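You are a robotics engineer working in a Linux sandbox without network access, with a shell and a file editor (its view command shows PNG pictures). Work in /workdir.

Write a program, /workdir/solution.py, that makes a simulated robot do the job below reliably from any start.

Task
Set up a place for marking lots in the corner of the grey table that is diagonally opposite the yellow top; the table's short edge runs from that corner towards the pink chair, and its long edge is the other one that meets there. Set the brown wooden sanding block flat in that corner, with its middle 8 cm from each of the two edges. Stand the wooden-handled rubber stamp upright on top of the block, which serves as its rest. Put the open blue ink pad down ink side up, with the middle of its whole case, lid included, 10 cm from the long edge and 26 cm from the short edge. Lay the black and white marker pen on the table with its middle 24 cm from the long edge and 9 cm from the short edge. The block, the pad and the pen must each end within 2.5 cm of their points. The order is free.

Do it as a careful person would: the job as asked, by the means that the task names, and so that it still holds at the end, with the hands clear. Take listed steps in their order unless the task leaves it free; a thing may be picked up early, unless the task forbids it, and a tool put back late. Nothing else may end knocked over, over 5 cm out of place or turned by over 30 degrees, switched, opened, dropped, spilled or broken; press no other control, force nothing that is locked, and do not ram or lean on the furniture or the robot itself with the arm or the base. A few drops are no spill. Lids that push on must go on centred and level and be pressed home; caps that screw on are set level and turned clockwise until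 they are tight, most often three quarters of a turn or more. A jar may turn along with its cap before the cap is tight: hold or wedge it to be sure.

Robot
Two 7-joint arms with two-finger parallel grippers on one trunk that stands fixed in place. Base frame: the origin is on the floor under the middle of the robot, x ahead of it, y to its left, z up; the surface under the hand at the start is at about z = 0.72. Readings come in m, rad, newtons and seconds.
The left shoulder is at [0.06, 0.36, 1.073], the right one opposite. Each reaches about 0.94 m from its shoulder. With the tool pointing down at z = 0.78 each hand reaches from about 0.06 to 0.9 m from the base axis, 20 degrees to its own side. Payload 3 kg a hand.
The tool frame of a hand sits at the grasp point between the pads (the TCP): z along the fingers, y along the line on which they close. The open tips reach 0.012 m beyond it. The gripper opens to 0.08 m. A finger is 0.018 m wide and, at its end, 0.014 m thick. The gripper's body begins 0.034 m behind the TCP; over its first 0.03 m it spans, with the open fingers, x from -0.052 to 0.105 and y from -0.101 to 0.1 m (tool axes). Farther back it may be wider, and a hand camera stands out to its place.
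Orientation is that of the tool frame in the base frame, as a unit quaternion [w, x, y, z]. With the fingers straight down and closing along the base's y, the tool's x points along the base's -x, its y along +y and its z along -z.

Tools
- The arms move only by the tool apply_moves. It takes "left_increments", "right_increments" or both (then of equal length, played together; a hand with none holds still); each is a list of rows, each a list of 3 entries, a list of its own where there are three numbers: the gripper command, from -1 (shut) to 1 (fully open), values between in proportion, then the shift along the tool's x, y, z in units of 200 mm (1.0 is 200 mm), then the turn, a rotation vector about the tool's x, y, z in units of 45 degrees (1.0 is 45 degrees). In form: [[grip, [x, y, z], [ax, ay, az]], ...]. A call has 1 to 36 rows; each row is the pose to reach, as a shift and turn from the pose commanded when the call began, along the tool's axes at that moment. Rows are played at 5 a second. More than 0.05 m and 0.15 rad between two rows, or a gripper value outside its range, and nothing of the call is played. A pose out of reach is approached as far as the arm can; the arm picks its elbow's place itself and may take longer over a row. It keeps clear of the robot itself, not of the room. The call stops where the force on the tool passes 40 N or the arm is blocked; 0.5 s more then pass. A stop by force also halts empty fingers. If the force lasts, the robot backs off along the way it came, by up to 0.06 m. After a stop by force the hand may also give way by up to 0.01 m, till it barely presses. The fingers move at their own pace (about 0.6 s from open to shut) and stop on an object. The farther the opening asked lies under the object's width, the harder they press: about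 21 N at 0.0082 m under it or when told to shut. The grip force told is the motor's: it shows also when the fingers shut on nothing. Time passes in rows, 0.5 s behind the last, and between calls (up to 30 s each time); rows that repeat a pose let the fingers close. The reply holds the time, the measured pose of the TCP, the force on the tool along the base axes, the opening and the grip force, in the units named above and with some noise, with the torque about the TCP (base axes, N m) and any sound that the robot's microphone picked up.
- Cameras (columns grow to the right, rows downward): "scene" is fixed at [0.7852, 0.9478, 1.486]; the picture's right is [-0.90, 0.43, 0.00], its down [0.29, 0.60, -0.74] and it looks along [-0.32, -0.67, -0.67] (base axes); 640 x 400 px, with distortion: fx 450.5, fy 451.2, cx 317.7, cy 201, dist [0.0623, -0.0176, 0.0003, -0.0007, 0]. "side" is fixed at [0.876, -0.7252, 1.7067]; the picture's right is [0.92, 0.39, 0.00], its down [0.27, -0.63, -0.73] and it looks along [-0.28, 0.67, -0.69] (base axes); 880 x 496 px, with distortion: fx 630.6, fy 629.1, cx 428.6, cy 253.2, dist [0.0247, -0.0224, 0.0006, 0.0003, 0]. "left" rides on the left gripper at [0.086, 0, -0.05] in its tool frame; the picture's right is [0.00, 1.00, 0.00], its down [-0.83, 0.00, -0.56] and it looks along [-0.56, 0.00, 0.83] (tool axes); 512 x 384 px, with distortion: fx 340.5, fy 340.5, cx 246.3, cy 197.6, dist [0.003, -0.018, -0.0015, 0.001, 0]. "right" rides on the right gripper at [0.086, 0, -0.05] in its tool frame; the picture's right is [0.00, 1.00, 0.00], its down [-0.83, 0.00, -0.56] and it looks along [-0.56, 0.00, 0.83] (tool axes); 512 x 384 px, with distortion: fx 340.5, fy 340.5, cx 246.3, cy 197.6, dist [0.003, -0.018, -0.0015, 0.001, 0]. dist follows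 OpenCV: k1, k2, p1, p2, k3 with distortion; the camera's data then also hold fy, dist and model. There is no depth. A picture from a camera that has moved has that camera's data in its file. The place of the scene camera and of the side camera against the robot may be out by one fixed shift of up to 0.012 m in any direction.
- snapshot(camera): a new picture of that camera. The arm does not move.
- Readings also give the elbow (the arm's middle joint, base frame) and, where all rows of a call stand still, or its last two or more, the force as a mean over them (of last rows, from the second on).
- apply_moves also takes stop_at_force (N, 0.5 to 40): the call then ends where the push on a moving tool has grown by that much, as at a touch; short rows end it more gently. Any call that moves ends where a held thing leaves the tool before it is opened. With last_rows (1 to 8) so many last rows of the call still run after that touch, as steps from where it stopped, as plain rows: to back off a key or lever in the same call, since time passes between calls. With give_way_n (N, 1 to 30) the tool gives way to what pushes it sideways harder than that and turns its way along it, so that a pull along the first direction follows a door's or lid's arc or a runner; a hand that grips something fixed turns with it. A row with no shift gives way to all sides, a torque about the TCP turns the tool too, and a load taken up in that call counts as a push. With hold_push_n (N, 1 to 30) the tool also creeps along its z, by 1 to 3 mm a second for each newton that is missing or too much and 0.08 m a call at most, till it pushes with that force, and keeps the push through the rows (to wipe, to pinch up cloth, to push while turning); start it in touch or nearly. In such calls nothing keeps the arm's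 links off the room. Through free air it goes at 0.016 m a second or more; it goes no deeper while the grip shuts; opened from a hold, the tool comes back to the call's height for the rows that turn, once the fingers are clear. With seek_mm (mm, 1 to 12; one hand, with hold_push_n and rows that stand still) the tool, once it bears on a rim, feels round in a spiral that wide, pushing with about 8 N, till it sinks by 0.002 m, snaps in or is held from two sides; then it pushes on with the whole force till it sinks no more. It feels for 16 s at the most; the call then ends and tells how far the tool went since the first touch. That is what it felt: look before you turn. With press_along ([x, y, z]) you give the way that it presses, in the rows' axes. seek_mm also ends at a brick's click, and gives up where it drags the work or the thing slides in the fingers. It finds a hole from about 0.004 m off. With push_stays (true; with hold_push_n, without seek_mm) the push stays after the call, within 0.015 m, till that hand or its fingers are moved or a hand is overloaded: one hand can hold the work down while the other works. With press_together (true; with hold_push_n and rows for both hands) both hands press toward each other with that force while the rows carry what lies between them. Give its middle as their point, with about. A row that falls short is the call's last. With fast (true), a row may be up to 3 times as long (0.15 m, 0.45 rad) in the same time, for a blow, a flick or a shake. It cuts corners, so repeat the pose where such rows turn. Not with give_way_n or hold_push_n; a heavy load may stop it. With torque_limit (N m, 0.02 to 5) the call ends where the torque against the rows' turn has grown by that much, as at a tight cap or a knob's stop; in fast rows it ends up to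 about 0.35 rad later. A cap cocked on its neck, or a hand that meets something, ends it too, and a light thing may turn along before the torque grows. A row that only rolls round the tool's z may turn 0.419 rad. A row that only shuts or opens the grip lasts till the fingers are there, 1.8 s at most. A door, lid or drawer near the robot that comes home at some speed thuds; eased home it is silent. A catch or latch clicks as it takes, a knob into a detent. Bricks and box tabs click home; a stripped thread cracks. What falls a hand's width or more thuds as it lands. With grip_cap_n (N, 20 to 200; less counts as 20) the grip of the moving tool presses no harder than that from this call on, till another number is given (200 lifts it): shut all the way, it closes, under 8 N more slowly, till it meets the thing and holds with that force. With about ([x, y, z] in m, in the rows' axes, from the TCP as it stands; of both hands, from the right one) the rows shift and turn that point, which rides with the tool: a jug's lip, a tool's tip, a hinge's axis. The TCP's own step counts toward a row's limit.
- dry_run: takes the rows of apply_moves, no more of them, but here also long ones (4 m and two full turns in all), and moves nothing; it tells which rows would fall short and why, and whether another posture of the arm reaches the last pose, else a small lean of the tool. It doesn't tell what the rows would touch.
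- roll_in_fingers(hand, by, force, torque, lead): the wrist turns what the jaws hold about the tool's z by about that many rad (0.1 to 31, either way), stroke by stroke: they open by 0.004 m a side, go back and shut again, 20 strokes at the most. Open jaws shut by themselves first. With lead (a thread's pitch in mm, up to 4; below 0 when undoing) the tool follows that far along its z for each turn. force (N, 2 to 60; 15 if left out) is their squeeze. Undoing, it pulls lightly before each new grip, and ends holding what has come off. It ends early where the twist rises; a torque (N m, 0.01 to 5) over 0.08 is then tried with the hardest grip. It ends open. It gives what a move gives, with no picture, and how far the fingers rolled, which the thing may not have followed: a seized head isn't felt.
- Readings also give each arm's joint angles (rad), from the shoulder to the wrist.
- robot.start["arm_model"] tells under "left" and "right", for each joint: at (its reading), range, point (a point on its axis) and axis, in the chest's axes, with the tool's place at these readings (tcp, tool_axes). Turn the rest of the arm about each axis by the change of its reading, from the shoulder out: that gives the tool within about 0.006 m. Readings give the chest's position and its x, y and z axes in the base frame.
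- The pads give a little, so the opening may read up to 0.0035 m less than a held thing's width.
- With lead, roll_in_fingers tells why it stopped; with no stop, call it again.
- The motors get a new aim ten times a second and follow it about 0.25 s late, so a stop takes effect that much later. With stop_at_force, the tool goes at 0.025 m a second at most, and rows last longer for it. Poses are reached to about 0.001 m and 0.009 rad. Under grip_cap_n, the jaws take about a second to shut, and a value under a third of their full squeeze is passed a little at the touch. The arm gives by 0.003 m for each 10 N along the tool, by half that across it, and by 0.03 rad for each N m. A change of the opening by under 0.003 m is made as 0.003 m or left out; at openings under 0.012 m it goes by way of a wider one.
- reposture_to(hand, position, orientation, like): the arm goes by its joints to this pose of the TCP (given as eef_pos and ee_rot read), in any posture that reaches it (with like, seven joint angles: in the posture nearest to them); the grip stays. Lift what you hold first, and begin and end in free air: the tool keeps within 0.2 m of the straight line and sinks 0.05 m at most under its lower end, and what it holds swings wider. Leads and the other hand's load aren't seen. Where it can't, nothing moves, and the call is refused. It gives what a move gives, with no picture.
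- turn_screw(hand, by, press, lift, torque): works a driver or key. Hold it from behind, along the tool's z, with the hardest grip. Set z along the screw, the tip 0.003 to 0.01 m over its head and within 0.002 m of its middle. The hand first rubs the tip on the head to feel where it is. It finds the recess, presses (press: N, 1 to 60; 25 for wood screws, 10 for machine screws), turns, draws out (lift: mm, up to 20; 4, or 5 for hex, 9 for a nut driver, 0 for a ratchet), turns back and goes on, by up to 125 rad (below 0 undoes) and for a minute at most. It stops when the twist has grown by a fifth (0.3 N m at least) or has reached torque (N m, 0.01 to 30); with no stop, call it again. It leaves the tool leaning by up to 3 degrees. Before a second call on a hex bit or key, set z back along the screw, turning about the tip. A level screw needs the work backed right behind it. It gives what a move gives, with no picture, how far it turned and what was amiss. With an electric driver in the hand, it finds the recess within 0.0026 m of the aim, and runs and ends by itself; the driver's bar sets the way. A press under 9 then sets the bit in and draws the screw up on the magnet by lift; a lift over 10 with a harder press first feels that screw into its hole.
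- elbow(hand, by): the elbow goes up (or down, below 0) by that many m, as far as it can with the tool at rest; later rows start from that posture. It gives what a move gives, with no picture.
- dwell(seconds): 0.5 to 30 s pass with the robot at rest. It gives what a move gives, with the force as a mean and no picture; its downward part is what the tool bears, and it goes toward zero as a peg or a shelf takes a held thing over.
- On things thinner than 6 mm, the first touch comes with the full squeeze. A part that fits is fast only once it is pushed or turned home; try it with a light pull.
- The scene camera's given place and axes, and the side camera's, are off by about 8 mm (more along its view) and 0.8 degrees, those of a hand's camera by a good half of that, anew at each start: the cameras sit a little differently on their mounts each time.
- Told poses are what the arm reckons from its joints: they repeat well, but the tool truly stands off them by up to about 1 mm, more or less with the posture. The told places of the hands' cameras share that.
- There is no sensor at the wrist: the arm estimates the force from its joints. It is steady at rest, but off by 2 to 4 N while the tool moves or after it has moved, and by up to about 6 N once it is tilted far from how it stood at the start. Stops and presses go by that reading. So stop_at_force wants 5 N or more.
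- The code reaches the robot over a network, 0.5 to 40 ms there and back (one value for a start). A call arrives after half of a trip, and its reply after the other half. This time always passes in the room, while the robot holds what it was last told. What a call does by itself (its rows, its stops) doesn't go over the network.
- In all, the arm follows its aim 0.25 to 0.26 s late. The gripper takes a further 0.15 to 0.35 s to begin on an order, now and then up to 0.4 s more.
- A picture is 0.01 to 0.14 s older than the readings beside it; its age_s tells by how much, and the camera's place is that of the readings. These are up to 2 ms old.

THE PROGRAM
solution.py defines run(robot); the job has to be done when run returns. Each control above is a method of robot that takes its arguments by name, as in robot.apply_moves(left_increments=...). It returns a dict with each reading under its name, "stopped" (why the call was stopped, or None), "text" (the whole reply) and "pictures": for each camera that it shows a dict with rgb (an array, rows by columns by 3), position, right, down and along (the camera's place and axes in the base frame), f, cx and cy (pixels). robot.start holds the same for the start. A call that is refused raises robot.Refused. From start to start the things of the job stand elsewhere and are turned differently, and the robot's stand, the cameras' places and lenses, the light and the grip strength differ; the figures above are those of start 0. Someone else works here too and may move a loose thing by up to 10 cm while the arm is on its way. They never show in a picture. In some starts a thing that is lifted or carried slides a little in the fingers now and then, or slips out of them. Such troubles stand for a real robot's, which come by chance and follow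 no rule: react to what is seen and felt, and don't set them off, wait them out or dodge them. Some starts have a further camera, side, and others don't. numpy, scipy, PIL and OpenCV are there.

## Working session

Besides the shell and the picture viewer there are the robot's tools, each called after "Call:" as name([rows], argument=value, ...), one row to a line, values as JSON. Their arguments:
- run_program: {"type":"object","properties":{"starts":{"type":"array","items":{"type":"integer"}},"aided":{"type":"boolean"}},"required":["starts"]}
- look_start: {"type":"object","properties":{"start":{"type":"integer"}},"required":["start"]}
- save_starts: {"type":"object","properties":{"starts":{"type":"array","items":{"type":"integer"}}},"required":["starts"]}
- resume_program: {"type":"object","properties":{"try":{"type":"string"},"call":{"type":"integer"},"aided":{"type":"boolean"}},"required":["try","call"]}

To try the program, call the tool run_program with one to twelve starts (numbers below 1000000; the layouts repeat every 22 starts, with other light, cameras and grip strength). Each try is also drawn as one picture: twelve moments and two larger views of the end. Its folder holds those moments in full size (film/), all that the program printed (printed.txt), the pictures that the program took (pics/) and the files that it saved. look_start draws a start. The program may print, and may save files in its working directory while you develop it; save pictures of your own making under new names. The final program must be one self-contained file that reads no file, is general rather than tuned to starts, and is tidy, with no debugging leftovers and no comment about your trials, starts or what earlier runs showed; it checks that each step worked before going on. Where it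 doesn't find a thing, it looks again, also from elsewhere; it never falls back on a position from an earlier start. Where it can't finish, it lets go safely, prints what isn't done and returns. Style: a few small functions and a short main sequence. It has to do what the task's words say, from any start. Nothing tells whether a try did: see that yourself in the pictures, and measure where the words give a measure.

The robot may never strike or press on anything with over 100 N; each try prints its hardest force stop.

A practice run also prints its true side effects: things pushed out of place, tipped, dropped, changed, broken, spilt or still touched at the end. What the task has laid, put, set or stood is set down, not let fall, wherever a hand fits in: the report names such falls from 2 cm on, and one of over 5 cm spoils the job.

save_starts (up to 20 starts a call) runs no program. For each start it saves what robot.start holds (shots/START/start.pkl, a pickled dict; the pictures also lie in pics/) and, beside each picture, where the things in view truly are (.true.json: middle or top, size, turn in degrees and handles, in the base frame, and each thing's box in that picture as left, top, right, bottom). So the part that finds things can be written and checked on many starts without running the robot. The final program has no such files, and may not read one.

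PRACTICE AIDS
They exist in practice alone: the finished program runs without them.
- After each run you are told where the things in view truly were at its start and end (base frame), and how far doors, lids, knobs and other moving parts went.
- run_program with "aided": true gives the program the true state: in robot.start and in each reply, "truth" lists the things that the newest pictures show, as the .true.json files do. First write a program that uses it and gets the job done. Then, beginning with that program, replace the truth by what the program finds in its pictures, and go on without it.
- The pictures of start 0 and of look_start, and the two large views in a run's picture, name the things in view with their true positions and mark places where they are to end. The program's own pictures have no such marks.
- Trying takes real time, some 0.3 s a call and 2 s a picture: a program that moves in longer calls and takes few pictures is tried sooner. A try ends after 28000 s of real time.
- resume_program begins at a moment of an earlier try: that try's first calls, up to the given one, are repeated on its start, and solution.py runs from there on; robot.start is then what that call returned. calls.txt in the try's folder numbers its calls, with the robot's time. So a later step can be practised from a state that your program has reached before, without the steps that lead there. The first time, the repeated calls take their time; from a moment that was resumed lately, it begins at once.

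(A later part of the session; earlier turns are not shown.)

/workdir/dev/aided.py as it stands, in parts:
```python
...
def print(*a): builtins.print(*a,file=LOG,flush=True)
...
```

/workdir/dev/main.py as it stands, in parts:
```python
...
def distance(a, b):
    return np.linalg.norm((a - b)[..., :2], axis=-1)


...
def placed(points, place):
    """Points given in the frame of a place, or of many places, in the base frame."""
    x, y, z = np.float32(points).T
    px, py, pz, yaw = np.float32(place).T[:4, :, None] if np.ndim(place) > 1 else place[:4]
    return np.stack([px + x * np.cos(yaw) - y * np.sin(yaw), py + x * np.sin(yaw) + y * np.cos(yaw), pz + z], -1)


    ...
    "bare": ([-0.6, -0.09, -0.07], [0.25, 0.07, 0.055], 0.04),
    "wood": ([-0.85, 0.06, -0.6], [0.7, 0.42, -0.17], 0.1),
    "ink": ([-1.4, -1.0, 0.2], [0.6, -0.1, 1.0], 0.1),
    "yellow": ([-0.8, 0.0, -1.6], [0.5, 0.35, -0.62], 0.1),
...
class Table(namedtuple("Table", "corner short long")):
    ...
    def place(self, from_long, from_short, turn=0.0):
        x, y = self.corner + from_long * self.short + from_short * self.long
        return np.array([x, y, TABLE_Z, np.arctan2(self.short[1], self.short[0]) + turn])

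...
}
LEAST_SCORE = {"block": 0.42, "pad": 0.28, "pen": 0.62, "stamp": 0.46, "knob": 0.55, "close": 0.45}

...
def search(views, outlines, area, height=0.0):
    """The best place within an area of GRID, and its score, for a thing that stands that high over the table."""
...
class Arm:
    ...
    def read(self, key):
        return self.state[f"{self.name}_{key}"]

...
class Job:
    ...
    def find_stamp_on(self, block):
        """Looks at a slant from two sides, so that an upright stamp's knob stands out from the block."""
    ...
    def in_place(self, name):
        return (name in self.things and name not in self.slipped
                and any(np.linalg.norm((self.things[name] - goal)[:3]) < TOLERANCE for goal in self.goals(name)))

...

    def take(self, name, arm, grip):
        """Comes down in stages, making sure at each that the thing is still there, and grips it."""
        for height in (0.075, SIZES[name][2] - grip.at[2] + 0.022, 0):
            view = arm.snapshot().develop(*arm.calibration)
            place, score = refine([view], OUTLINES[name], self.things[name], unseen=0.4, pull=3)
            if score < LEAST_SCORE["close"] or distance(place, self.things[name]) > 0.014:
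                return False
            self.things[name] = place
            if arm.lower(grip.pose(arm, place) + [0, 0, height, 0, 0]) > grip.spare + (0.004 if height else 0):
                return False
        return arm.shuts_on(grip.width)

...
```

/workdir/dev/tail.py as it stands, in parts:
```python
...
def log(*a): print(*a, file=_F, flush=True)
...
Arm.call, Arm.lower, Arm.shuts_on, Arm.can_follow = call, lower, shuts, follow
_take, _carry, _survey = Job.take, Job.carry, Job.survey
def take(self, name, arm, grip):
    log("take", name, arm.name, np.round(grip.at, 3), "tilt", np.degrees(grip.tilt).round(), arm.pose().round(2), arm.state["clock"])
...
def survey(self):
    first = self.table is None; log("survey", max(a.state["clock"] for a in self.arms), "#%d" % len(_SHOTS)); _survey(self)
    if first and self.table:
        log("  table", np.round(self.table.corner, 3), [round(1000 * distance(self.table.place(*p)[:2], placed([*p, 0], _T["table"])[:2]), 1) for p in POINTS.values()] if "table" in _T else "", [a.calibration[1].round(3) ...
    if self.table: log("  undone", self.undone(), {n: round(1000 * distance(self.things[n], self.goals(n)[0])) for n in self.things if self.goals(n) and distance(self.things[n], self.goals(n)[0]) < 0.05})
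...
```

```bash
cd /workdir; sed -i 's/"wood": (\[-0.85, 0.06/"wood": ([-0.95, 0.06/; s/"ink": (\[-1.4, -1.0, 0.2\]/"ink": ([-1.4, -1.0, 0.25]/' dev/main.py
(python dev/evalk.py > tmp/k.txt & python dev/evalb.py pad > tmp/b.txt; wait); cat tmp/k.txt tmp/b.txt
python - <<'E'
s=open('/workdir/dev/main.py').read()
s=s.replace('"pad": 0.28, "pen": 0.62, "stamp": 0.46, "knob": 0.55, "close": 0.45}','"pad": 0.3, "pen": 0.62, "stamp": 0.4, "knob": 0.45, "close": 0.45}')
open('/workdir/dev/main.py','w').write(s)
s=open('/workdir/dev/tail.py').read()
s=s.replace('''Job.take, Job.carry''','''    if PROBE and self.table and self.in_place("block") and not self.in_place("stamp") and "stamp" in self.things and not _T.get("probed"):
        _T["probed"] = 1; keep = self.things["stamp"]; log("  bare block probe"); self.find_stamp_on(self.things["block"]); self.things["stamp"] = keep
PROBE = True
Job.take, Job.carry''')
s=s.replace('[round(1000 * distance(self.table.place(*p)[:2], placed([*p, 0], _T["table"])[:2]), 1)','[round(float(1000 * distance(self.table.place(*p)[:2], placed([*p, 0], _T["table"])[:2])), 1)').replace('[a.calibration[1].round(3) for','[a.calibration[1].round(3).tolist() for')
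open('/workdir/dev/tail.py','w').write(s)
E
cat dev/main.py dev/tail.py > solution.py
cat > dev/sum.py <<'E'
import sys,glob,re,collections,numpy as np
R=collections.defaultdict(list)
for d in sorted(sum([glob.glob('runs/%s_*'%a) for a in sys.argv[1:]],[]),key=lambda d:(d[5:8],int(d.split('start')[1]))):
    L=open(d+'/log.txt').read().splitlines(); o=[]; bare=False
    for l in L:
        w=l.split()
        if l.startswith('take'): o.append('%s(%s%s)'%(w[1],w[2][0],'' if 'tilt 0.0' in l else ' t'+re.search(r'tilt (\S+)',l)[1][:-2]))
        if 'lift' in l and float(w[-1])>0.02: o.append('^'+w[-1][3:])
        if '!!' in l: o.append('!!'+('slip' if 'left the tool' in l else l.strip()[3:60]))
        if 'bare block' in l: bare=True
        if w[0]=='table': o.append(re.findall(r'\[[^\]]*\]',l)[1].replace(' ','') if 'err' in L[1] else '')
        if w[0]=='S' and 'n=14' in l or 'n=15' in l: o.append('+' if w[1]=='block' else '')
        if w[0] in 'ST':
            e=re.search(r'err (\S+)',l); e=float(e[1]) if e else 0
            k=(w[0],w[1]+(' bare' if bare else ' absent' if e>25 else '')); R[k].append((float(w[2]),e,d[5:])); bare=False
    print(d[5:],' '.join(x for x in o if x),'|',[l for l in L if 'undone' in l][-1].strip()[7:].replace("'",''))
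for k,r in sorted(R.items()):
    a=np.array([x[:2] for x in r]); print(k,len(r),'score',np.percentile(a[:,0],[0,50,100]).round(2),'min@',r[a[:,0].argmin()][2],'max@',r[a[:,0].argmax()][2],'err',np.percentile(a[:,1],[50,100]).round(1),r[a[:,1].argmax()][2])
E
```

```text
close0.82 22 score [0.59 0.75] err [2.1 4.1] false [0.1  0.19]
close0.84 2 score [0.71 0.72] err [1.5 1.8] false [0.03 0.04]
close0.85 20 score [0.66 0.71] err [1.8 4. ] false [0.05 0.16]
close0.87 1 score [0.63 0.63] err [1.6 1.6] false [0.06 0.06]
close0.90 1 score [0.68 0.68] err [1.6 1.6] false [0.02 0.02]
close0.96 20 score [0.55 0.59] err [1.3 3.8] false [0.03 0.12]
close0.97 2 score [0.57 0.57] err [1.6 2.6] false [0.06 0.11]
side 9 score [0.58 0.64] err [3.5 3.8] false [0.2  0.21]
survey 20 score [0.48 0.55] err [2.6 5.2] false [0.19 0.34]
('pad', 'above') 21 score [0.69 0.71 0.81] err [2.  3.2 4.5] false [0.09 0.46]
('pad', 'first') 18 score [0.41 0.45 0.52] err [2.6 5.2 6.4] false [0.19 0.25]
('pad', 'hover') 21 score [0.67 0.76 0.83] err [0.8 2.4 2.8] false [0.1  0.39]
('pad', 'last') 18 score [0.43 0.44 0.53] err [2.8 4.8 6.1] false [0.18 0.21]
('pad', 'near') 20 score [0.53 0.67 0.69] err [1.  1.9 7.6] false [0.23 0.4 ]
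```

Call:
run_program(starts=[15,16,17,21,19,5,6,20], aided=true)

```text
start 15: the program crashed; ended at 0 s after 0 calls; force stops 0; side effects: none; picture: runs/016_start15/film.png
truly, at the start (base frame, m): sanding block middle [0.831, 0.349, 0.735], turned 170.0 degrees; work table top [1.002, 0.115, 0.72], turned 135.0 degrees; ink pad middle [0.79, 0.188, 0.728], turned 135.0 degrees; marker pen middle [0.6, -0.127, 0.729], turned 135.0 degrees; rubber stamp middle [0.686, 0.001, 0.759], turned -68.0 degrees; lot card middle [0.707, -0.332, 0.72], turned -135.0 degrees; kitchen scale tare button middle [0.77, -0.021, 0.739], slid to -0.0 (shut 0.0, open 0.002); red cord lock plunger middle [0.807, -0.368, 0.73], slid to -0.0 (shut 0.0, open 0.003); cord lock middle [0.788, -0.392, 0.73], turned -119.0 degrees; cord lock middle [0.814, -0.365, 0.73], turned -157.0 degrees; white cord lock plunger middle [0.785, -0.399, 0.73], slid to -0.0 (shut 0.0, open 0.003); red cord lock plunger middle [0.843, -0.361, 0.73], slid to -0.0 (shut 0.0, open 0.003); cord lock middle [0.786, -0.429, 0.73], turned -65.0 degrees; white cord lock plunger middle [0.829, -0.387, 0.73], slid to -0.0 (shut 0.0, open 0.003); cord lock middle [0.812, -0.407, 0.73], turned -83.0 degrees; cord lock middle [0.85, -0.361, 0.73], turned 176.0 degrees
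truly, at the end (base frame, m): sanding block middle [0.831, 0.349, 0.735], turned 170.0 degrees; work table top [1.002, 0.115, 0.72], turned 135.0 degrees; ink pad middle [0.79, 0.188, 0.728], turned 135.0 degrees; marker pen middle [0.6, -0.127, 0.729], turned 135.0 degrees; rubber stamp middle [0.686, 0.001, 0.759], turned -68.0 degrees; lot card middle [0.707, -0.332, 0.72], turned -135.0 degrees; kitchen scale tare button middle [0.77, -0.021, 0.739], slid to -0.0 (shut 0.0, open 0.002); red cord lock plunger middle [0.807, -0.368, 0.73], slid to -0.0 (shut 0.0, open 0.003); cord lock middle [0.788, -0.392, 0.73], turned -119.0 degrees; cord lock middle [0.814, -0.365, 0.73], turned -157.0 degrees; white cord lock plunger middle [0.785, -0.399, 0.73], slid to -0.0 (shut 0.0, open 0.003); red cord lock plunger middle [0.843, -0.361, 0.73], slid to -0.0 (shut 0.0, open 0.003); cord lock middle [0.786, -0.429, 0.73], turned -65.0 degrees; white cord lock plunger middle [0.829, -0.387, 0.73], slid to -0.0 (shut 0.0, open 0.003); cord lock middle [0.812, -0.407, 0.73], turned -83.0 degrees; cord lock middle [0.85, -0.361, 0.73], turned 176.0 degrees
truly, parts that move: kitchen scale tare button slides from 0 (shut) to 2 (open) mm: -0 at the start, -0 to -0 on the way, -0 at the end; red cord lock plunger slides from 0 (shut) to 3 (open) mm: -0 at the start, -0 to -0 on the way, -0 at the end; white cord lock plunger slides from 0 (shut) to 3 (open) mm: -0 at the start, -0 to -0 on the way, -0 at the end
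Traceback (most recent call last):
  File "solution.py", line 660
    _take, _carry, _survey =     if PROBE and self.table and self.in_place("block") and not self.in_place("stamp") and "stamp" in self.things and not _T.get("probed"):
                                 ^^
SyntaxError: invalid syntax

start 16: the program crashed; ended at 0 s after 0 calls; force stops 0; side effects: none; picture: runs/016_start16/film.png
truly, at the start (base frame, m): sanding block middle [0.923, 0.397, 0.735], turned 170.0 degrees; work table top [0.932, 0.115, 0.72], turned 135.0 degrees; ink pad middle [0.575, 0.189, 0.728], turned 135.0 degrees; marker pen middle [0.445, -0.031, 0.729], turned 135.0 degrees; rubber stamp middle [0.712, -0.224, 0.759], turned 137.0 degrees; kitchen scale tare button middle [0.699, -0.021, 0.739], slid to -0.0 (shut 0.0, open 0.002); lot card middle [0.636, -0.332, 0.72], turned -135.0 degrees; kitchen scale middle [0.799, -0.042, 0.729], turned -135.0 degrees; red cord lock plunger middle [0.736, -0.368, 0.73], slid to -0.0 (shut 0.0, open 0.003); cord lock middle [0.743, -0.365, 0.73], turned -157.0 degrees; cord lock middle [0.718, -0.392, 0.73], turned -119.0 degrees; white cord lock plunger middle [0.714, -0.399, 0.73], slid to -0.0 (shut 0.0, open 0.003); red cord lock plunger middle [0.772, -0.361, 0.73], slid to -0.0 (shut 0.0, open 0.003); cord lock middle [0.78, -0.361, 0.73], turned 176.0 degrees; white cord lock plunger middle [0.758, -0.387, 0.73], slid to -0.0 (shut 0.0, open 0.003); cord lock middle [0.741, -0.407, 0.73], turned -83.0 degrees
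truly, at the end (base frame, m): sanding block middle [0.923, 0.397, 0.735], turned 170.0 degrees; work table top [0.932, 0.115, 0.72], turned 135.0 degrees; ink pad middle [0.575, 0.189, 0.728], turned 135.0 degrees; marker pen middle [0.445, -0.031, 0.729], turned 135.0 degrees; rubber stamp middle [0.712, -0.224, 0.759], turned 137.0 degrees; kitchen scale tare button middle [0.699, -0.021, 0.739], slid to -0.0 (shut 0.0, open 0.002); lot card middle [0.636, -0.332, 0.72], turned -135.0 degrees; kitchen scale middle [0.799, -0.042, 0.729], turned -135.0 degrees; red cord lock plunger middle [0.736, -0.368, 0.73], slid to -0.0 (shut 0.0, open 0.003); cord lock middle [0.743, -0.365, 0.73], turned -157.0 degrees; cord lock middle [0.718, -0.392, 0.73], turned -119.0 degrees; white cord lock plunger middle [0.714, -0.399, 0.73], slid to -0.0 (shut 0.0, open 0.003); red cord lock plunger middle [0.772, -0.361, 0.73], slid to -0.0 (shut 0.0, open 0.003); cord lock middle [0.78, -0.361, 0.73], turned 176.0 degrees; white cord lock plunger middle [0.758, -0.387, 0.73], slid to -0.0 (shut 0.0, open 0.003); cord lock middle [0.741, -0.407, 0.73], turned -83.0 degrees
truly, parts that move: kitchen scale tare button slides from 0 (shut) to 2 (open) mm: -0 at the start, -0 to -0 on the way, -0 at the end; red cord lock plunger slides from 0 (shut) to 3 (open) mm: -0 at the start, -0 to -0 on the way, -0 at the end; white cord lock plunger slides from 0 (shut) to 3 (open) mm: -0 at the start, -0 to -0 on the way, -0 at the end
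Traceback (most recent call last):
  File "solution.py", line 660
    _take, _carry, _survey =     if PROBE and self.table and self.in_place("block") and not self.in_place("stamp") and "stamp" in self.things and not _T.get("probed"):
                                 ^^
SyntaxError: invalid syntax

start 17: the program crashed; ended at 0 s after 0 calls; force stops 0; side effects: none; picture: runs/016_start17/film.png
truly, at the start (base frame, m): sanding block middle [0.87, 0.371, 0.735], turned 170.0 degrees; work table top [1.002, 0.115, 0.72], turned 135.0 degrees; ink pad middle [0.678, 0.153, 0.728], turned 135.0 degrees; marker pen middle [0.724, -0.171, 0.729], turned 135.0 degrees; rubber stamp middle [0.626, -0.244, 0.759], turned -121.0 degrees; lot card middle [0.707, -0.332, 0.72], turned -135.0 degrees; kitchen scale tare button middle [0.77, -0.021, 0.739], slid to -0.0 (shut 0.0, open 0.002); red cord lock plunger middle [0.807, -0.368, 0.73], slid to -0.0 (shut 0.0, open 0.003); cord lock middle [0.788, -0.392, 0.73], turned -119.0 degrees; cord lock middle [0.814, -0.365, 0.73], turned -157.0 degrees; white cord lock plunger middle [0.785, -0.399, 0.73], slid to -0.0 (shut 0.0, open 0.003); kitchen scale middle [0.87, -0.042, 0.729], turned -135.0 degrees; red cord lock plunger middle [0.843, -0.361, 0.73], slid to -0.0 (shut 0.0, open 0.003); cord lock middle [0.786, -0.429, 0.73], turned -65.0 degrees; white cord lock plunger middle [0.829, -0.387, 0.73], slid to -0.0 (shut 0.0, open 0.003); cord lock middle [0.812, -0.407, 0.73], turned -83.0 degrees
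truly, at the end (base frame, m): sanding block middle [0.87, 0.371, 0.735], turned 170.0 degrees; work table top [1.002, 0.115, 0.72], turned 135.0 degrees; ink pad middle [0.678, 0.153, 0.728], turned 135.0 degrees; marker pen middle [0.724, -0.171, 0.729], turned 135.0 degrees; rubber stamp middle [0.626, -0.244, 0.759], turned -121.0 degrees; lot card middle [0.707, -0.332, 0.72], turned -135.0 degrees; kitchen scale tare button middle [0.77, -0.021, 0.739], slid to -0.0 (shut 0.0, open 0.002); red cord lock plunger middle [0.807, -0.368, 0.73], slid to -0.0 (shut 0.0, open 0.003); cord lock middle [0.788, -0.392, 0.73], turned -119.0 degrees; cord lock middle [0.814, -0.365, 0.73], turned -157.0 degrees; white cord lock plunger middle [0.785, -0.399, 0.73], slid to -0.0 (shut 0.0, open 0.003); kitchen scale middle [0.87, -0.042, 0.729], turned -135.0 degrees; red cord lock plunger middle [0.843, -0.361, 0.73], slid to -0.0 (shut 0.0, open 0.003); cord lock middle [0.786, -0.429, 0.73], turned -65.0 degrees; white cord lock plunger middle [0.829, -0.387, 0.73], slid to -0.0 (shut 0.0, open 0.003); cord lock middle [0.812, -0.407, 0.73], turned -83.0 degrees
truly, parts that move: kitchen scale tare button slides from 0 (shut) to 2 (open) mm: -0 at the start, -0 to -0 on the way, -0 at the end; red cord lock plunger slides from 0 (shut) to 3 (open) mm: -0 at the start, -0 to -0 on the way, -0 at the end; white cord lock plunger slides from 0 (shut) to 3 (open) mm: -0 at the start, -0 to -0 on the way, -0 at the end
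Traceback (most recent call last):
  File "solution.py", line 660
    _take, _carry, _survey =     if PROBE and self.table and self.in_place("block") and not self.in_place("stamp") and "stamp" in self.things and not _T.get("probed"):
                                 ^^
SyntaxError: invalid syntax

start 21: the program crashed; ended at 0 s after 0 calls; force stops 0; side effects: none; picture: runs/016_start21/film.png
truly, at the start (base frame, m): sanding block middle [0.851, 0.332, 0.735], turned 170.0 degrees; work table top [0.967, 0.15, 0.72], turned 135.0 degrees; ink pad middle [0.704, 0.201, 0.728], turned 135.0 degrees; marker pen middle [0.476, -0.153, 0.729], turned 135.0 degrees; rubber stamp middle [0.654, -0.026, 0.759], turned -26.0 degrees; kitchen scale tare button middle [0.735, 0.015, 0.739], slid to -0.0 (shut 0.0, open 0.002); lot card middle [0.672, -0.297, 0.72], turned -135.0 degrees; kitchen scale middle [0.834, -0.007, 0.729], turned -135.0 degrees; red cord lock plunger middle [0.772, -0.333, 0.73], slid to -0.0 (shut 0.0, open 0.003); cord lock middle [0.778, -0.33, 0.73], turned -157.0 degrees; cord lock middle [0.753, -0.357, 0.73], turned -119.0 degrees; white cord lock plunger middle [0.75, -0.363, 0.73], slid to -0.0 (shut 0.0, open 0.003); red cord lock plunger middle [0.808, -0.325, 0.73], slid to -0.0 (shut 0.0, open 0.003); cord lock middle [0.815, -0.326, 0.73], turned 176.0 degrees; white cord lock plunger middle [0.794, -0.352, 0.73], slid to -0.0 (shut 0.0, open 0.003); cord lock middle [0.801, -0.351, 0.73], turned -176.0 degrees
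truly, at the end (base frame, m): sanding block middle [0.851, 0.332, 0.735], turned 170.0 degrees; work table top [0.967, 0.15, 0.72], turned 135.0 degrees; ink pad middle [0.704, 0.201, 0.728], turned 135.0 degrees; marker pen middle [0.476, -0.153, 0.729], turned 135.0 degrees; rubber stamp middle [0.654, -0.026, 0.759], turned -26.0 degrees; kitchen scale tare button middle [0.735, 0.015, 0.739], slid to -0.0 (shut 0.0, open 0.002); lot card middle [0.672, -0.297, 0.72], turned -135.0 degrees; kitchen scale middle [0.834, -0.007, 0.729], turned -135.0 degrees; red cord lock plunger middle [0.772, -0.333, 0.73], slid to -0.0 (shut 0.0, open 0.003); cord lock middle [0.778, -0.33, 0.73], turned -157.0 degrees; cord lock middle [0.753, -0.357, 0.73], turned -119.0 degrees; white cord lock plunger middle [0.75, -0.363, 0.73], slid to -0.0 (shut 0.0, open 0.003); red cord lock plunger middle [0.808, -0.325, 0.73], slid to -0.0 (shut 0.0, open 0.003); cord lock middle [0.815, -0.326, 0.73], turned 176.0 degrees; white cord lock plunger middle [0.794, -0.352, 0.73], slid to -0.0 (shut 0.0, open 0.003); cord lock middle [0.801, -0.351, 0.73], turned -176.0 degrees
truly, parts that move: kitchen scale tare button slides from 0 (shut) to 2 (open) mm: -0 at the start, -0 to -0 on the way, -0 at the end; red cord lock plunger slides from 0 (shut) to 3 (open) mm: -0 at the start, -0 to -0 on the way, -0 at the end; white cord lock plunger slides from 0 (shut) to 3 (open) mm: -0 at the start, -0 to -0 on the way, -0 at the end
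Traceback (most recent call last):
  File "solution.py", line 660
    _take, _carry, _survey =     if PROBE and self.table and self.in_place("block") and not self.in_place("stamp") and "stamp" in self.things and not _T.get("probed"):
                                 ^^
SyntaxError: invalid syntax

start 19: the program crashed; ended at 0 s after 0 calls; force stops 0; side effects: none; picture: runs/016_start19/film.png
truly, at the start (base frame, m): sanding block middle [0.367, 0.425, 0.735], turned -145.0 degrees; work table top [0.578, 0.24, 0.72], turned -180.0 degrees; ink pad middle [0.26, -0.031, 0.728], turned -180.0 degrees; marker pen middle [0.535, -0.189, 0.729], turned -180.0 degrees; rubber stamp middle [0.619, -0.299, 0.759], turned 86.0 degrees; lot card middle [0.685, -0.285, 0.72], turned -90.0 degrees; white cord lock plunger middle [0.787, -0.277, 0.73], slid to -0.0 (shut 0.0, open 0.003); cord lock middle [0.785, -0.27, 0.73], turned -74.0 degrees; red cord lock plunger middle [0.781, -0.24, 0.73], slid to -0.0 (shut 0.0, open 0.003); cord lock middle [0.809, -0.298, 0.73], turned -20.0 degrees; cord lock middle [0.784, -0.233, 0.73], turned -112.0 degrees; cord lock middle [0.812, -0.264, 0.73], turned -38.0 degrees; green cord lock plunger middle [0.817, -0.268, 0.73], slid to -0.0 (shut 0.0, open 0.003); white cord lock plunger middle [0.81, -0.238, 0.73], slid to -0.0 (shut 0.0, open 0.003); cord lock middle [0.815, -0.232, 0.73], turned -131.0 degrees; red cord lock plunger middle [0.801, -0.209, 0.73], slid to -0.0 (shut 0.0, open 0.003)
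truly, at the end (base frame, m): sanding block middle [0.367, 0.425, 0.735], turned -145.0 degrees; work table top [0.578, 0.24, 0.72], turned -180.0 degrees; ink pad middle [0.26, -0.031, 0.728], turned -180.0 degrees; marker pen middle [0.535, -0.189, 0.729], turned -180.0 degrees; rubber stamp middle [0.619, -0.299, 0.759], turned 86.0 degrees; lot card middle [0.685, -0.285, 0.72], turned -90.0 degrees; white cord lock plunger middle [0.787, -0.277, 0.73], slid to -0.0 (shut 0.0, open 0.003); cord lock middle [0.785, -0.27, 0.73], turned -74.0 degrees; red cord lock plunger middle [0.781, -0.24, 0.73], slid to -0.0 (shut 0.0, open 0.003); cord lock middle [0.809, -0.298, 0.73], turned -20.0 degrees; cord lock middle [0.784, -0.233, 0.73], turned -112.0 degrees; cord lock middle [0.812, -0.264, 0.73], turned -38.0 degrees; green cord lock plunger middle [0.817, -0.268, 0.73], slid to -0.0 (shut 0.0, open 0.003); white cord lock plunger middle [0.81, -0.238, 0.73], slid to -0.0 (shut 0.0, open 0.003); cord lock middle [0.815, -0.232, 0.73], turned -131.0 degrees; red cord lock plunger middle [0.801, -0.209, 0.73], slid to -0.0 (shut 0.0, open 0.003)
truly, parts that move: white cord lock plunger slides from 0 (shut) to 3 (open) mm: -0 at the start, -0 to -0 on the way, -0 at the end; red cord lock plunger slides from 0 (shut) to 3 (open) mm: -0 at the start, -0 to -0 on the way, -0 at the end; green cord lock plunger slides from 0 (shut) to 3 (open) mm: -0 at the start, -0 to -0 on the way, -0 at the end
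Traceback (most recent call last):
  File "solution.py", line 660
    _take, _carry, _survey =     if PROBE and self.table and self.in_place("block") and not self.in_place("stamp") and "stamp" in self.things and not _T.get("probed"):
                                 ^^
SyntaxError: invalid syntax

start 5: the program crashed; ended at 0 s after 0 calls; force stops 0; side effects: none; picture: runs/016_start5/film.png
truly, at the start (base frame, m): sanding block middle [0.95, 0.361, 0.735], turned 170.0 degrees; work table top [0.967, 0.08, 0.72], turned 135.0 degrees; ink pad middle [0.55, 0.112, 0.728], turned 135.0 degrees; marker pen middle [0.664, -0.193, 0.729], turned 135.0 degrees; rubber stamp middle [0.598, -0.34, 0.759], turned -108.0 degrees; kitchen scale tare button middle [0.735, -0.056, 0.739], slid to -0.0 (shut 0.0, open 0.002); lot card middle [0.672, -0.368, 0.72], turned -135.0 degrees; kitchen scale middle [0.834, -0.078, 0.729], turned -135.0 degrees; red cord lock plunger middle [0.772, -0.404, 0.73], slid to -0.0 (shut 0.0, open 0.003); cord lock middle [0.778, -0.401, 0.73], turned -157.0 degrees; cord lock middle [0.753, -0.428, 0.73], turned -119.0 degrees; white cord lock plunger middle [0.75, -0.434, 0.73], slid to -0.0 (shut 0.0, open 0.003)
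truly, at the end (base frame, m): sanding block middle [0.95, 0.361, 0.735], turned 170.0 degrees; work table top [0.967, 0.08, 0.72], turned 135.0 degrees; ink pad middle [0.55, 0.112, 0.728], turned 135.0 degrees; marker pen middle [0.664, -0.193, 0.729], turned 135.0 degrees; rubber stamp middle [0.598, -0.34, 0.759], turned -108.0 degrees; kitchen scale tare button middle [0.735, -0.056, 0.739], slid to -0.0 (shut 0.0, open 0.002); lot card middle [0.672, -0.368, 0.72], turned -135.0 degrees; kitchen scale middle [0.834, -0.078, 0.729], turned -135.0 degrees; red cord lock plunger middle [0.772, -0.404, 0.73], slid to -0.0 (shut 0.0, open 0.003); cord lock middle [0.778, -0.401, 0.73], turned -157.0 degrees; cord lock middle [0.753, -0.428, 0.73], turned -119.0 degrees; white cord lock plunger middle [0.75, -0.434, 0.73], slid to -0.0 (shut 0.0, open 0.003)
truly, parts that move: kitchen scale tare button slides from 0 (shut) to 2 (open) mm: -0 at the start, -0 to -0 on the way, -0 at the end; red cord lock plunger slides from 0 (shut) to 3 (open) mm: -0 at the start, -0 to -0 on the way, -0 at the end; white cord lock plunger slides from 0 (shut) to 3 (open) mm: -0 at the start, -0 to -0 on the way, -0 at the end
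Traceback (most recent call last):
  File "solution.py", line 660
    _take, _carry, _survey =     if PROBE and self.table and self.in_place("block") and not self.in_place("stamp") and "stamp" in self.things and not _T.get("probed"):
                                 ^^
SyntaxError: invalid syntax

start 6: the program crashed; ended at 0 s after 0 calls; force stops 0; side effects: none; picture: runs/016_start6/film.png
truly, at the start (base frame, m): sanding block middle [0.749, 0.271, 0.735], turned 170.0 degrees; work table top [0.896, 0.08, 0.72], turned 135.0 degrees; ink pad middle [0.653, 0.09, 0.728], turned 135.0 degrees; marker pen middle [0.672, -0.247, 0.729], turned 135.0 degrees; rubber stamp middle [0.488, -0.318, 0.759], turned 124.0 degrees; lot card middle [0.601, -0.368, 0.72], turned -135.0 degrees; red cord lock plunger middle [0.701, -0.404, 0.73], slid to -0.0 (shut 0.0, open 0.003); cord lock middle [0.708, -0.401, 0.73], turned -157.0 degrees; cord lock middle [0.682, -0.428, 0.73], turned -119.0 degrees; white cord lock plunger middle [0.679, -0.434, 0.73], slid to -0.0 (shut 0.0, open 0.003); red cord lock plunger middle [0.737, -0.396, 0.73], slid to -0.0 (shut 0.0, open 0.003); cord lock middle [0.744, -0.396, 0.73], turned 176.0 degrees; white cord lock plunger middle [0.723, -0.423, 0.73], slid to -0.0 (shut 0.0, open 0.003); cord lock middle [0.73, -0.422, 0.73], turned -176.0 degrees; cord lock middle [0.706, -0.442, 0.73], turned -83.0 degrees; green cord lock plunger middle [0.707, -0.449, 0.73], slid to -0.0 (shut 0.0, open 0.003)
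truly, at the end (base frame, m): sanding block middle [0.749, 0.271, 0.735], turned 170.0 degrees; work table top [0.896, 0.08, 0.72], turned 135.0 degrees; ink pad middle [0.653, 0.09, 0.728], turned 135.0 degrees; marker pen middle [0.672, -0.247, 0.729], turned 135.0 degrees; rubber stamp middle [0.488, -0.318, 0.759], turned 124.0 degrees; lot card middle [0.601, -0.368, 0.72], turned -135.0 degrees; red cord lock plunger middle [0.701, -0.404, 0.73], slid to -0.0 (shut 0.0, open 0.003); cord lock middle [0.708, -0.401, 0.73], turned -157.0 degrees; cord lock middle [0.682, -0.428, 0.73], turned -119.0 degrees; white cord lock plunger middle [0.679, -0.434, 0.73], slid to -0.0 (shut 0.0, open 0.003); red cord lock plunger middle [0.737, -0.396, 0.73], slid to -0.0 (shut 0.0, open 0.003); cord lock middle [0.744, -0.396, 0.73], turned 176.0 degrees; white cord lock plunger middle [0.723, -0.423, 0.73], slid to -0.0 (shut 0.0, open 0.003); cord lock middle [0.73, -0.422, 0.73], turned -176.0 degrees; cord lock middle [0.706, -0.442, 0.73], turned -83.0 degrees; green cord lock plunger middle [0.707, -0.449, 0.73], slid to -0.0 (shut 0.0, open 0.003)
truly, parts that move: red cord lock plunger slides from 0 (shut) to 3 (open) mm: -0 at the start, -0 to -0 on the way, -0 at the end; white cord lock plunger slides from 0 (shut) to 3 (open) mm: -0 at the start, -0 to -0 on the way, -0 at the end; green cord lock plunger slides from 0 (shut) to 3 (open) mm: -0 at the start, -0 to -0 on the way, -0 at the end
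Traceback (most recent call last):
  File "solution.py", line 660
    _take, _carry, _survey =     if PROBE and self.table and self.in_place("block") and not self.in_place("stamp") and "stamp" in self.things and not _T.get("probed"):
                                 ^^
SyntaxError: invalid syntax

start 20: the program crashed; ended at 0 s after 0 calls; force stops 0; side effects: none; picture: runs/016_start20/film.png
truly, at the start (base frame, m): sanding block middle [0.926, 0.344, 0.735], turned 170.0 degrees; work table top [0.932, 0.115, 0.72], turned 135.0 degrees; ink pad middle [0.824, 0.182, 0.728], turned 135.0 degrees; marker pen middle [0.629, 0.107, 0.729], turned 135.0 degrees; rubber stamp middle [0.632, -0.216, 0.759], turned 73.0 degrees; lot card middle [0.636, -0.332, 0.72], turned -135.0 degrees; kitchen scale tare button middle [0.699, -0.021, 0.739], slid to -0.0 (shut 0.0, open 0.002); red cord lock plunger middle [0.736, -0.368, 0.73], slid to -0.0 (shut 0.0, open 0.003); cord lock middle [0.743, -0.365, 0.73], turned -157.0 degrees; cord lock middle [0.718, -0.392, 0.73], turned -119.0 degrees; white cord lock plunger middle [0.714, -0.399, 0.73], slid to -0.0 (shut 0.0, open 0.003); red cord lock plunger middle [0.773, -0.361, 0.73], slid to -0.0 (shut 0.0, open 0.003); cord lock middle [0.78, -0.361, 0.73], turned 176.0 degrees; white cord lock plunger middle [0.758, -0.387, 0.73], slid to -0.0 (shut 0.0, open 0.003); cord lock middle [0.741, -0.407, 0.73], turned -83.0 degrees; kitchen scale middle [0.799, -0.042, 0.729], turned -135.0 degrees
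truly, at the end (base frame, m): sanding block middle [0.926, 0.344, 0.735], turned 170.0 degrees; work table top [0.932, 0.115, 0.72], turned 135.0 degrees; ink pad middle [0.824, 0.182, 0.728], turned 135.0 degrees; marker pen middle [0.629, 0.107, 0.729], turned 135.0 degrees; rubber stamp middle [0.632, -0.216, 0.759], turned 73.0 degrees; lot card middle [0.636, -0.332, 0.72], turned -135.0 degrees; kitchen scale tare button middle [0.699, -0.021, 0.739], slid to -0.0 (shut 0.0, open 0.002); red cord lock plunger middle [0.736, -0.368, 0.73], slid to -0.0 (shut 0.0, open 0.003); cord lock middle [0.743, -0.365, 0.73], turned -157.0 degrees; cord lock middle [0.718, -0.392, 0.73], turned -119.0 degrees; white cord lock plunger middle [0.714, -0.399, 0.73], slid to -0.0 (shut 0.0, open 0.003); red cord lock plunger middle [0.773, -0.361, 0.73], slid to -0.0 (shut 0.0, open 0.003); cord lock middle [0.78, -0.361, 0.73], turned 176.0 degrees; white cord lock plunger middle [0.758, -0.387, 0.73], slid to -0.0 (shut 0.0, open 0.003); cord lock middle [0.741, -0.407, 0.73], turned -83.0 degrees; kitchen scale middle [0.799, -0.042, 0.729], turned -135.0 degrees
truly, parts that move: kitchen scale tare button slides from 0 (shut) to 2 (open) mm: -0 at the start, -0 to -0 on the way, -0 at the end; red cord lock plunger slides from 0 (shut) to 3 (open) mm: -0 at the start, -0 to -0 on the way, -0 at the end; white cord lock plunger slides from 0 (shut) to 3 (open) mm: -0 at the start, -0 to -0 on the way, -0 at the end
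Traceback (most recent call last):
  File "solution.py", line 660
    _take, _carry, _survey =     if PROBE and self.table and self.in_place("block") and not self.in_place("stamp") and "stamp" in self.things and not _T.get("probed"):
                                 ^^
SyntaxError: invalid syntax
```

```bash
cd /workdir; python - <<'E'
s=open('dev/tail.py').read()
a=s.index('_take, _carry, _survey = '); b=s.index('def take(self')
s=s[:a]+'_take, _carry, _survey = Job.take, Job.carry, Job.survey\n'+s[b:]
open('dev/tail.py','w').write(s)
E
cat > dev/build.sh <<'E'
#!/bin/bash
cd /workdir
if [ "$1" = final ]; then cp dev/main.py solution.py; else cat dev/main.py dev/tail.py $2 > solution.py; fi
cd tmp && python -c "import runpy; runpy.run_path('../solution.py'); print('builds')"
E
chmod +x dev/build.sh; dev/build.sh; rm -rf runs/016_*; tail -28 dev/tail.py | cut -c1-150
```

```text
builds
    ok = _follow(self, *s)
    if not ok: log("  !! dry run fails", self.name, s[0].round(3), s[-2].round(3))
    return ok
Arm.call, Arm.lower, Arm.shuts_on, Arm.can_follow = call, lower, shuts, follow
_take, _carry, _survey = Job.take, Job.carry, Job.survey
def take(self, name, arm, grip):
    log("take", name, arm.name, np.round(grip.at, 3), "tilt", np.degrees(grip.tilt).round(), arm.pose().round(2), arm.state["clock"])
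    ok = _take(self, name, arm, grip)
    if not ok: log("  !! take failed")
    return ok
def carry(self, plan):
    way = route(plan, plan.grip.pose(plan.arm, self.things[plan.name]), self.table)
    log("  carry to", plan.put.round(3), "n", len(way), "lift %.3f" % (way[:, 2].max() - TABLE_Z - plan.grip.at[2])); _carry(self, plan)
def survey(self):
    first = self.table is None; log("survey", max(a.state["clock"] for a in self.arms), "#%d" % len(_SHOTS)); _survey(self)
    if first and self.table:
        log("  table", np.round(self.table.corner, 3), [round(float(1000 * distance(self.table.place(*p)[:2], placed([*p, 0], _T["table"])[:2])), 1) f
    if self.table: log("  undone", self.undone(), {n: round(1000 * distance(self.things[n], self.goals(n)[0])) for n in self.things if self.goals(n) a
    if PROBE and self.table and self.in_place("block") and not self.in_place("stamp") and "stamp" in self.things and not _T.get("probed"):
        _T["probed"] = 1; keep = self.things["stamp"]; log("  bare block probe"); self.find_stamp_on(self.things["block"]); self.things["stamp"] = kee
PROBE = True
Job.take, Job.carry, Job.survey = take, carry, survey
_run = run
def run(robot):
    try: _run(robot)
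    finally:
        for e in _SHOTS: e["pic"]["rgb"] = cv2.imencode(".png", e["pic"]["rgb"])[1]
        _pickle.dump(_SHOTS, open("shots.pkl", "wb"))
```

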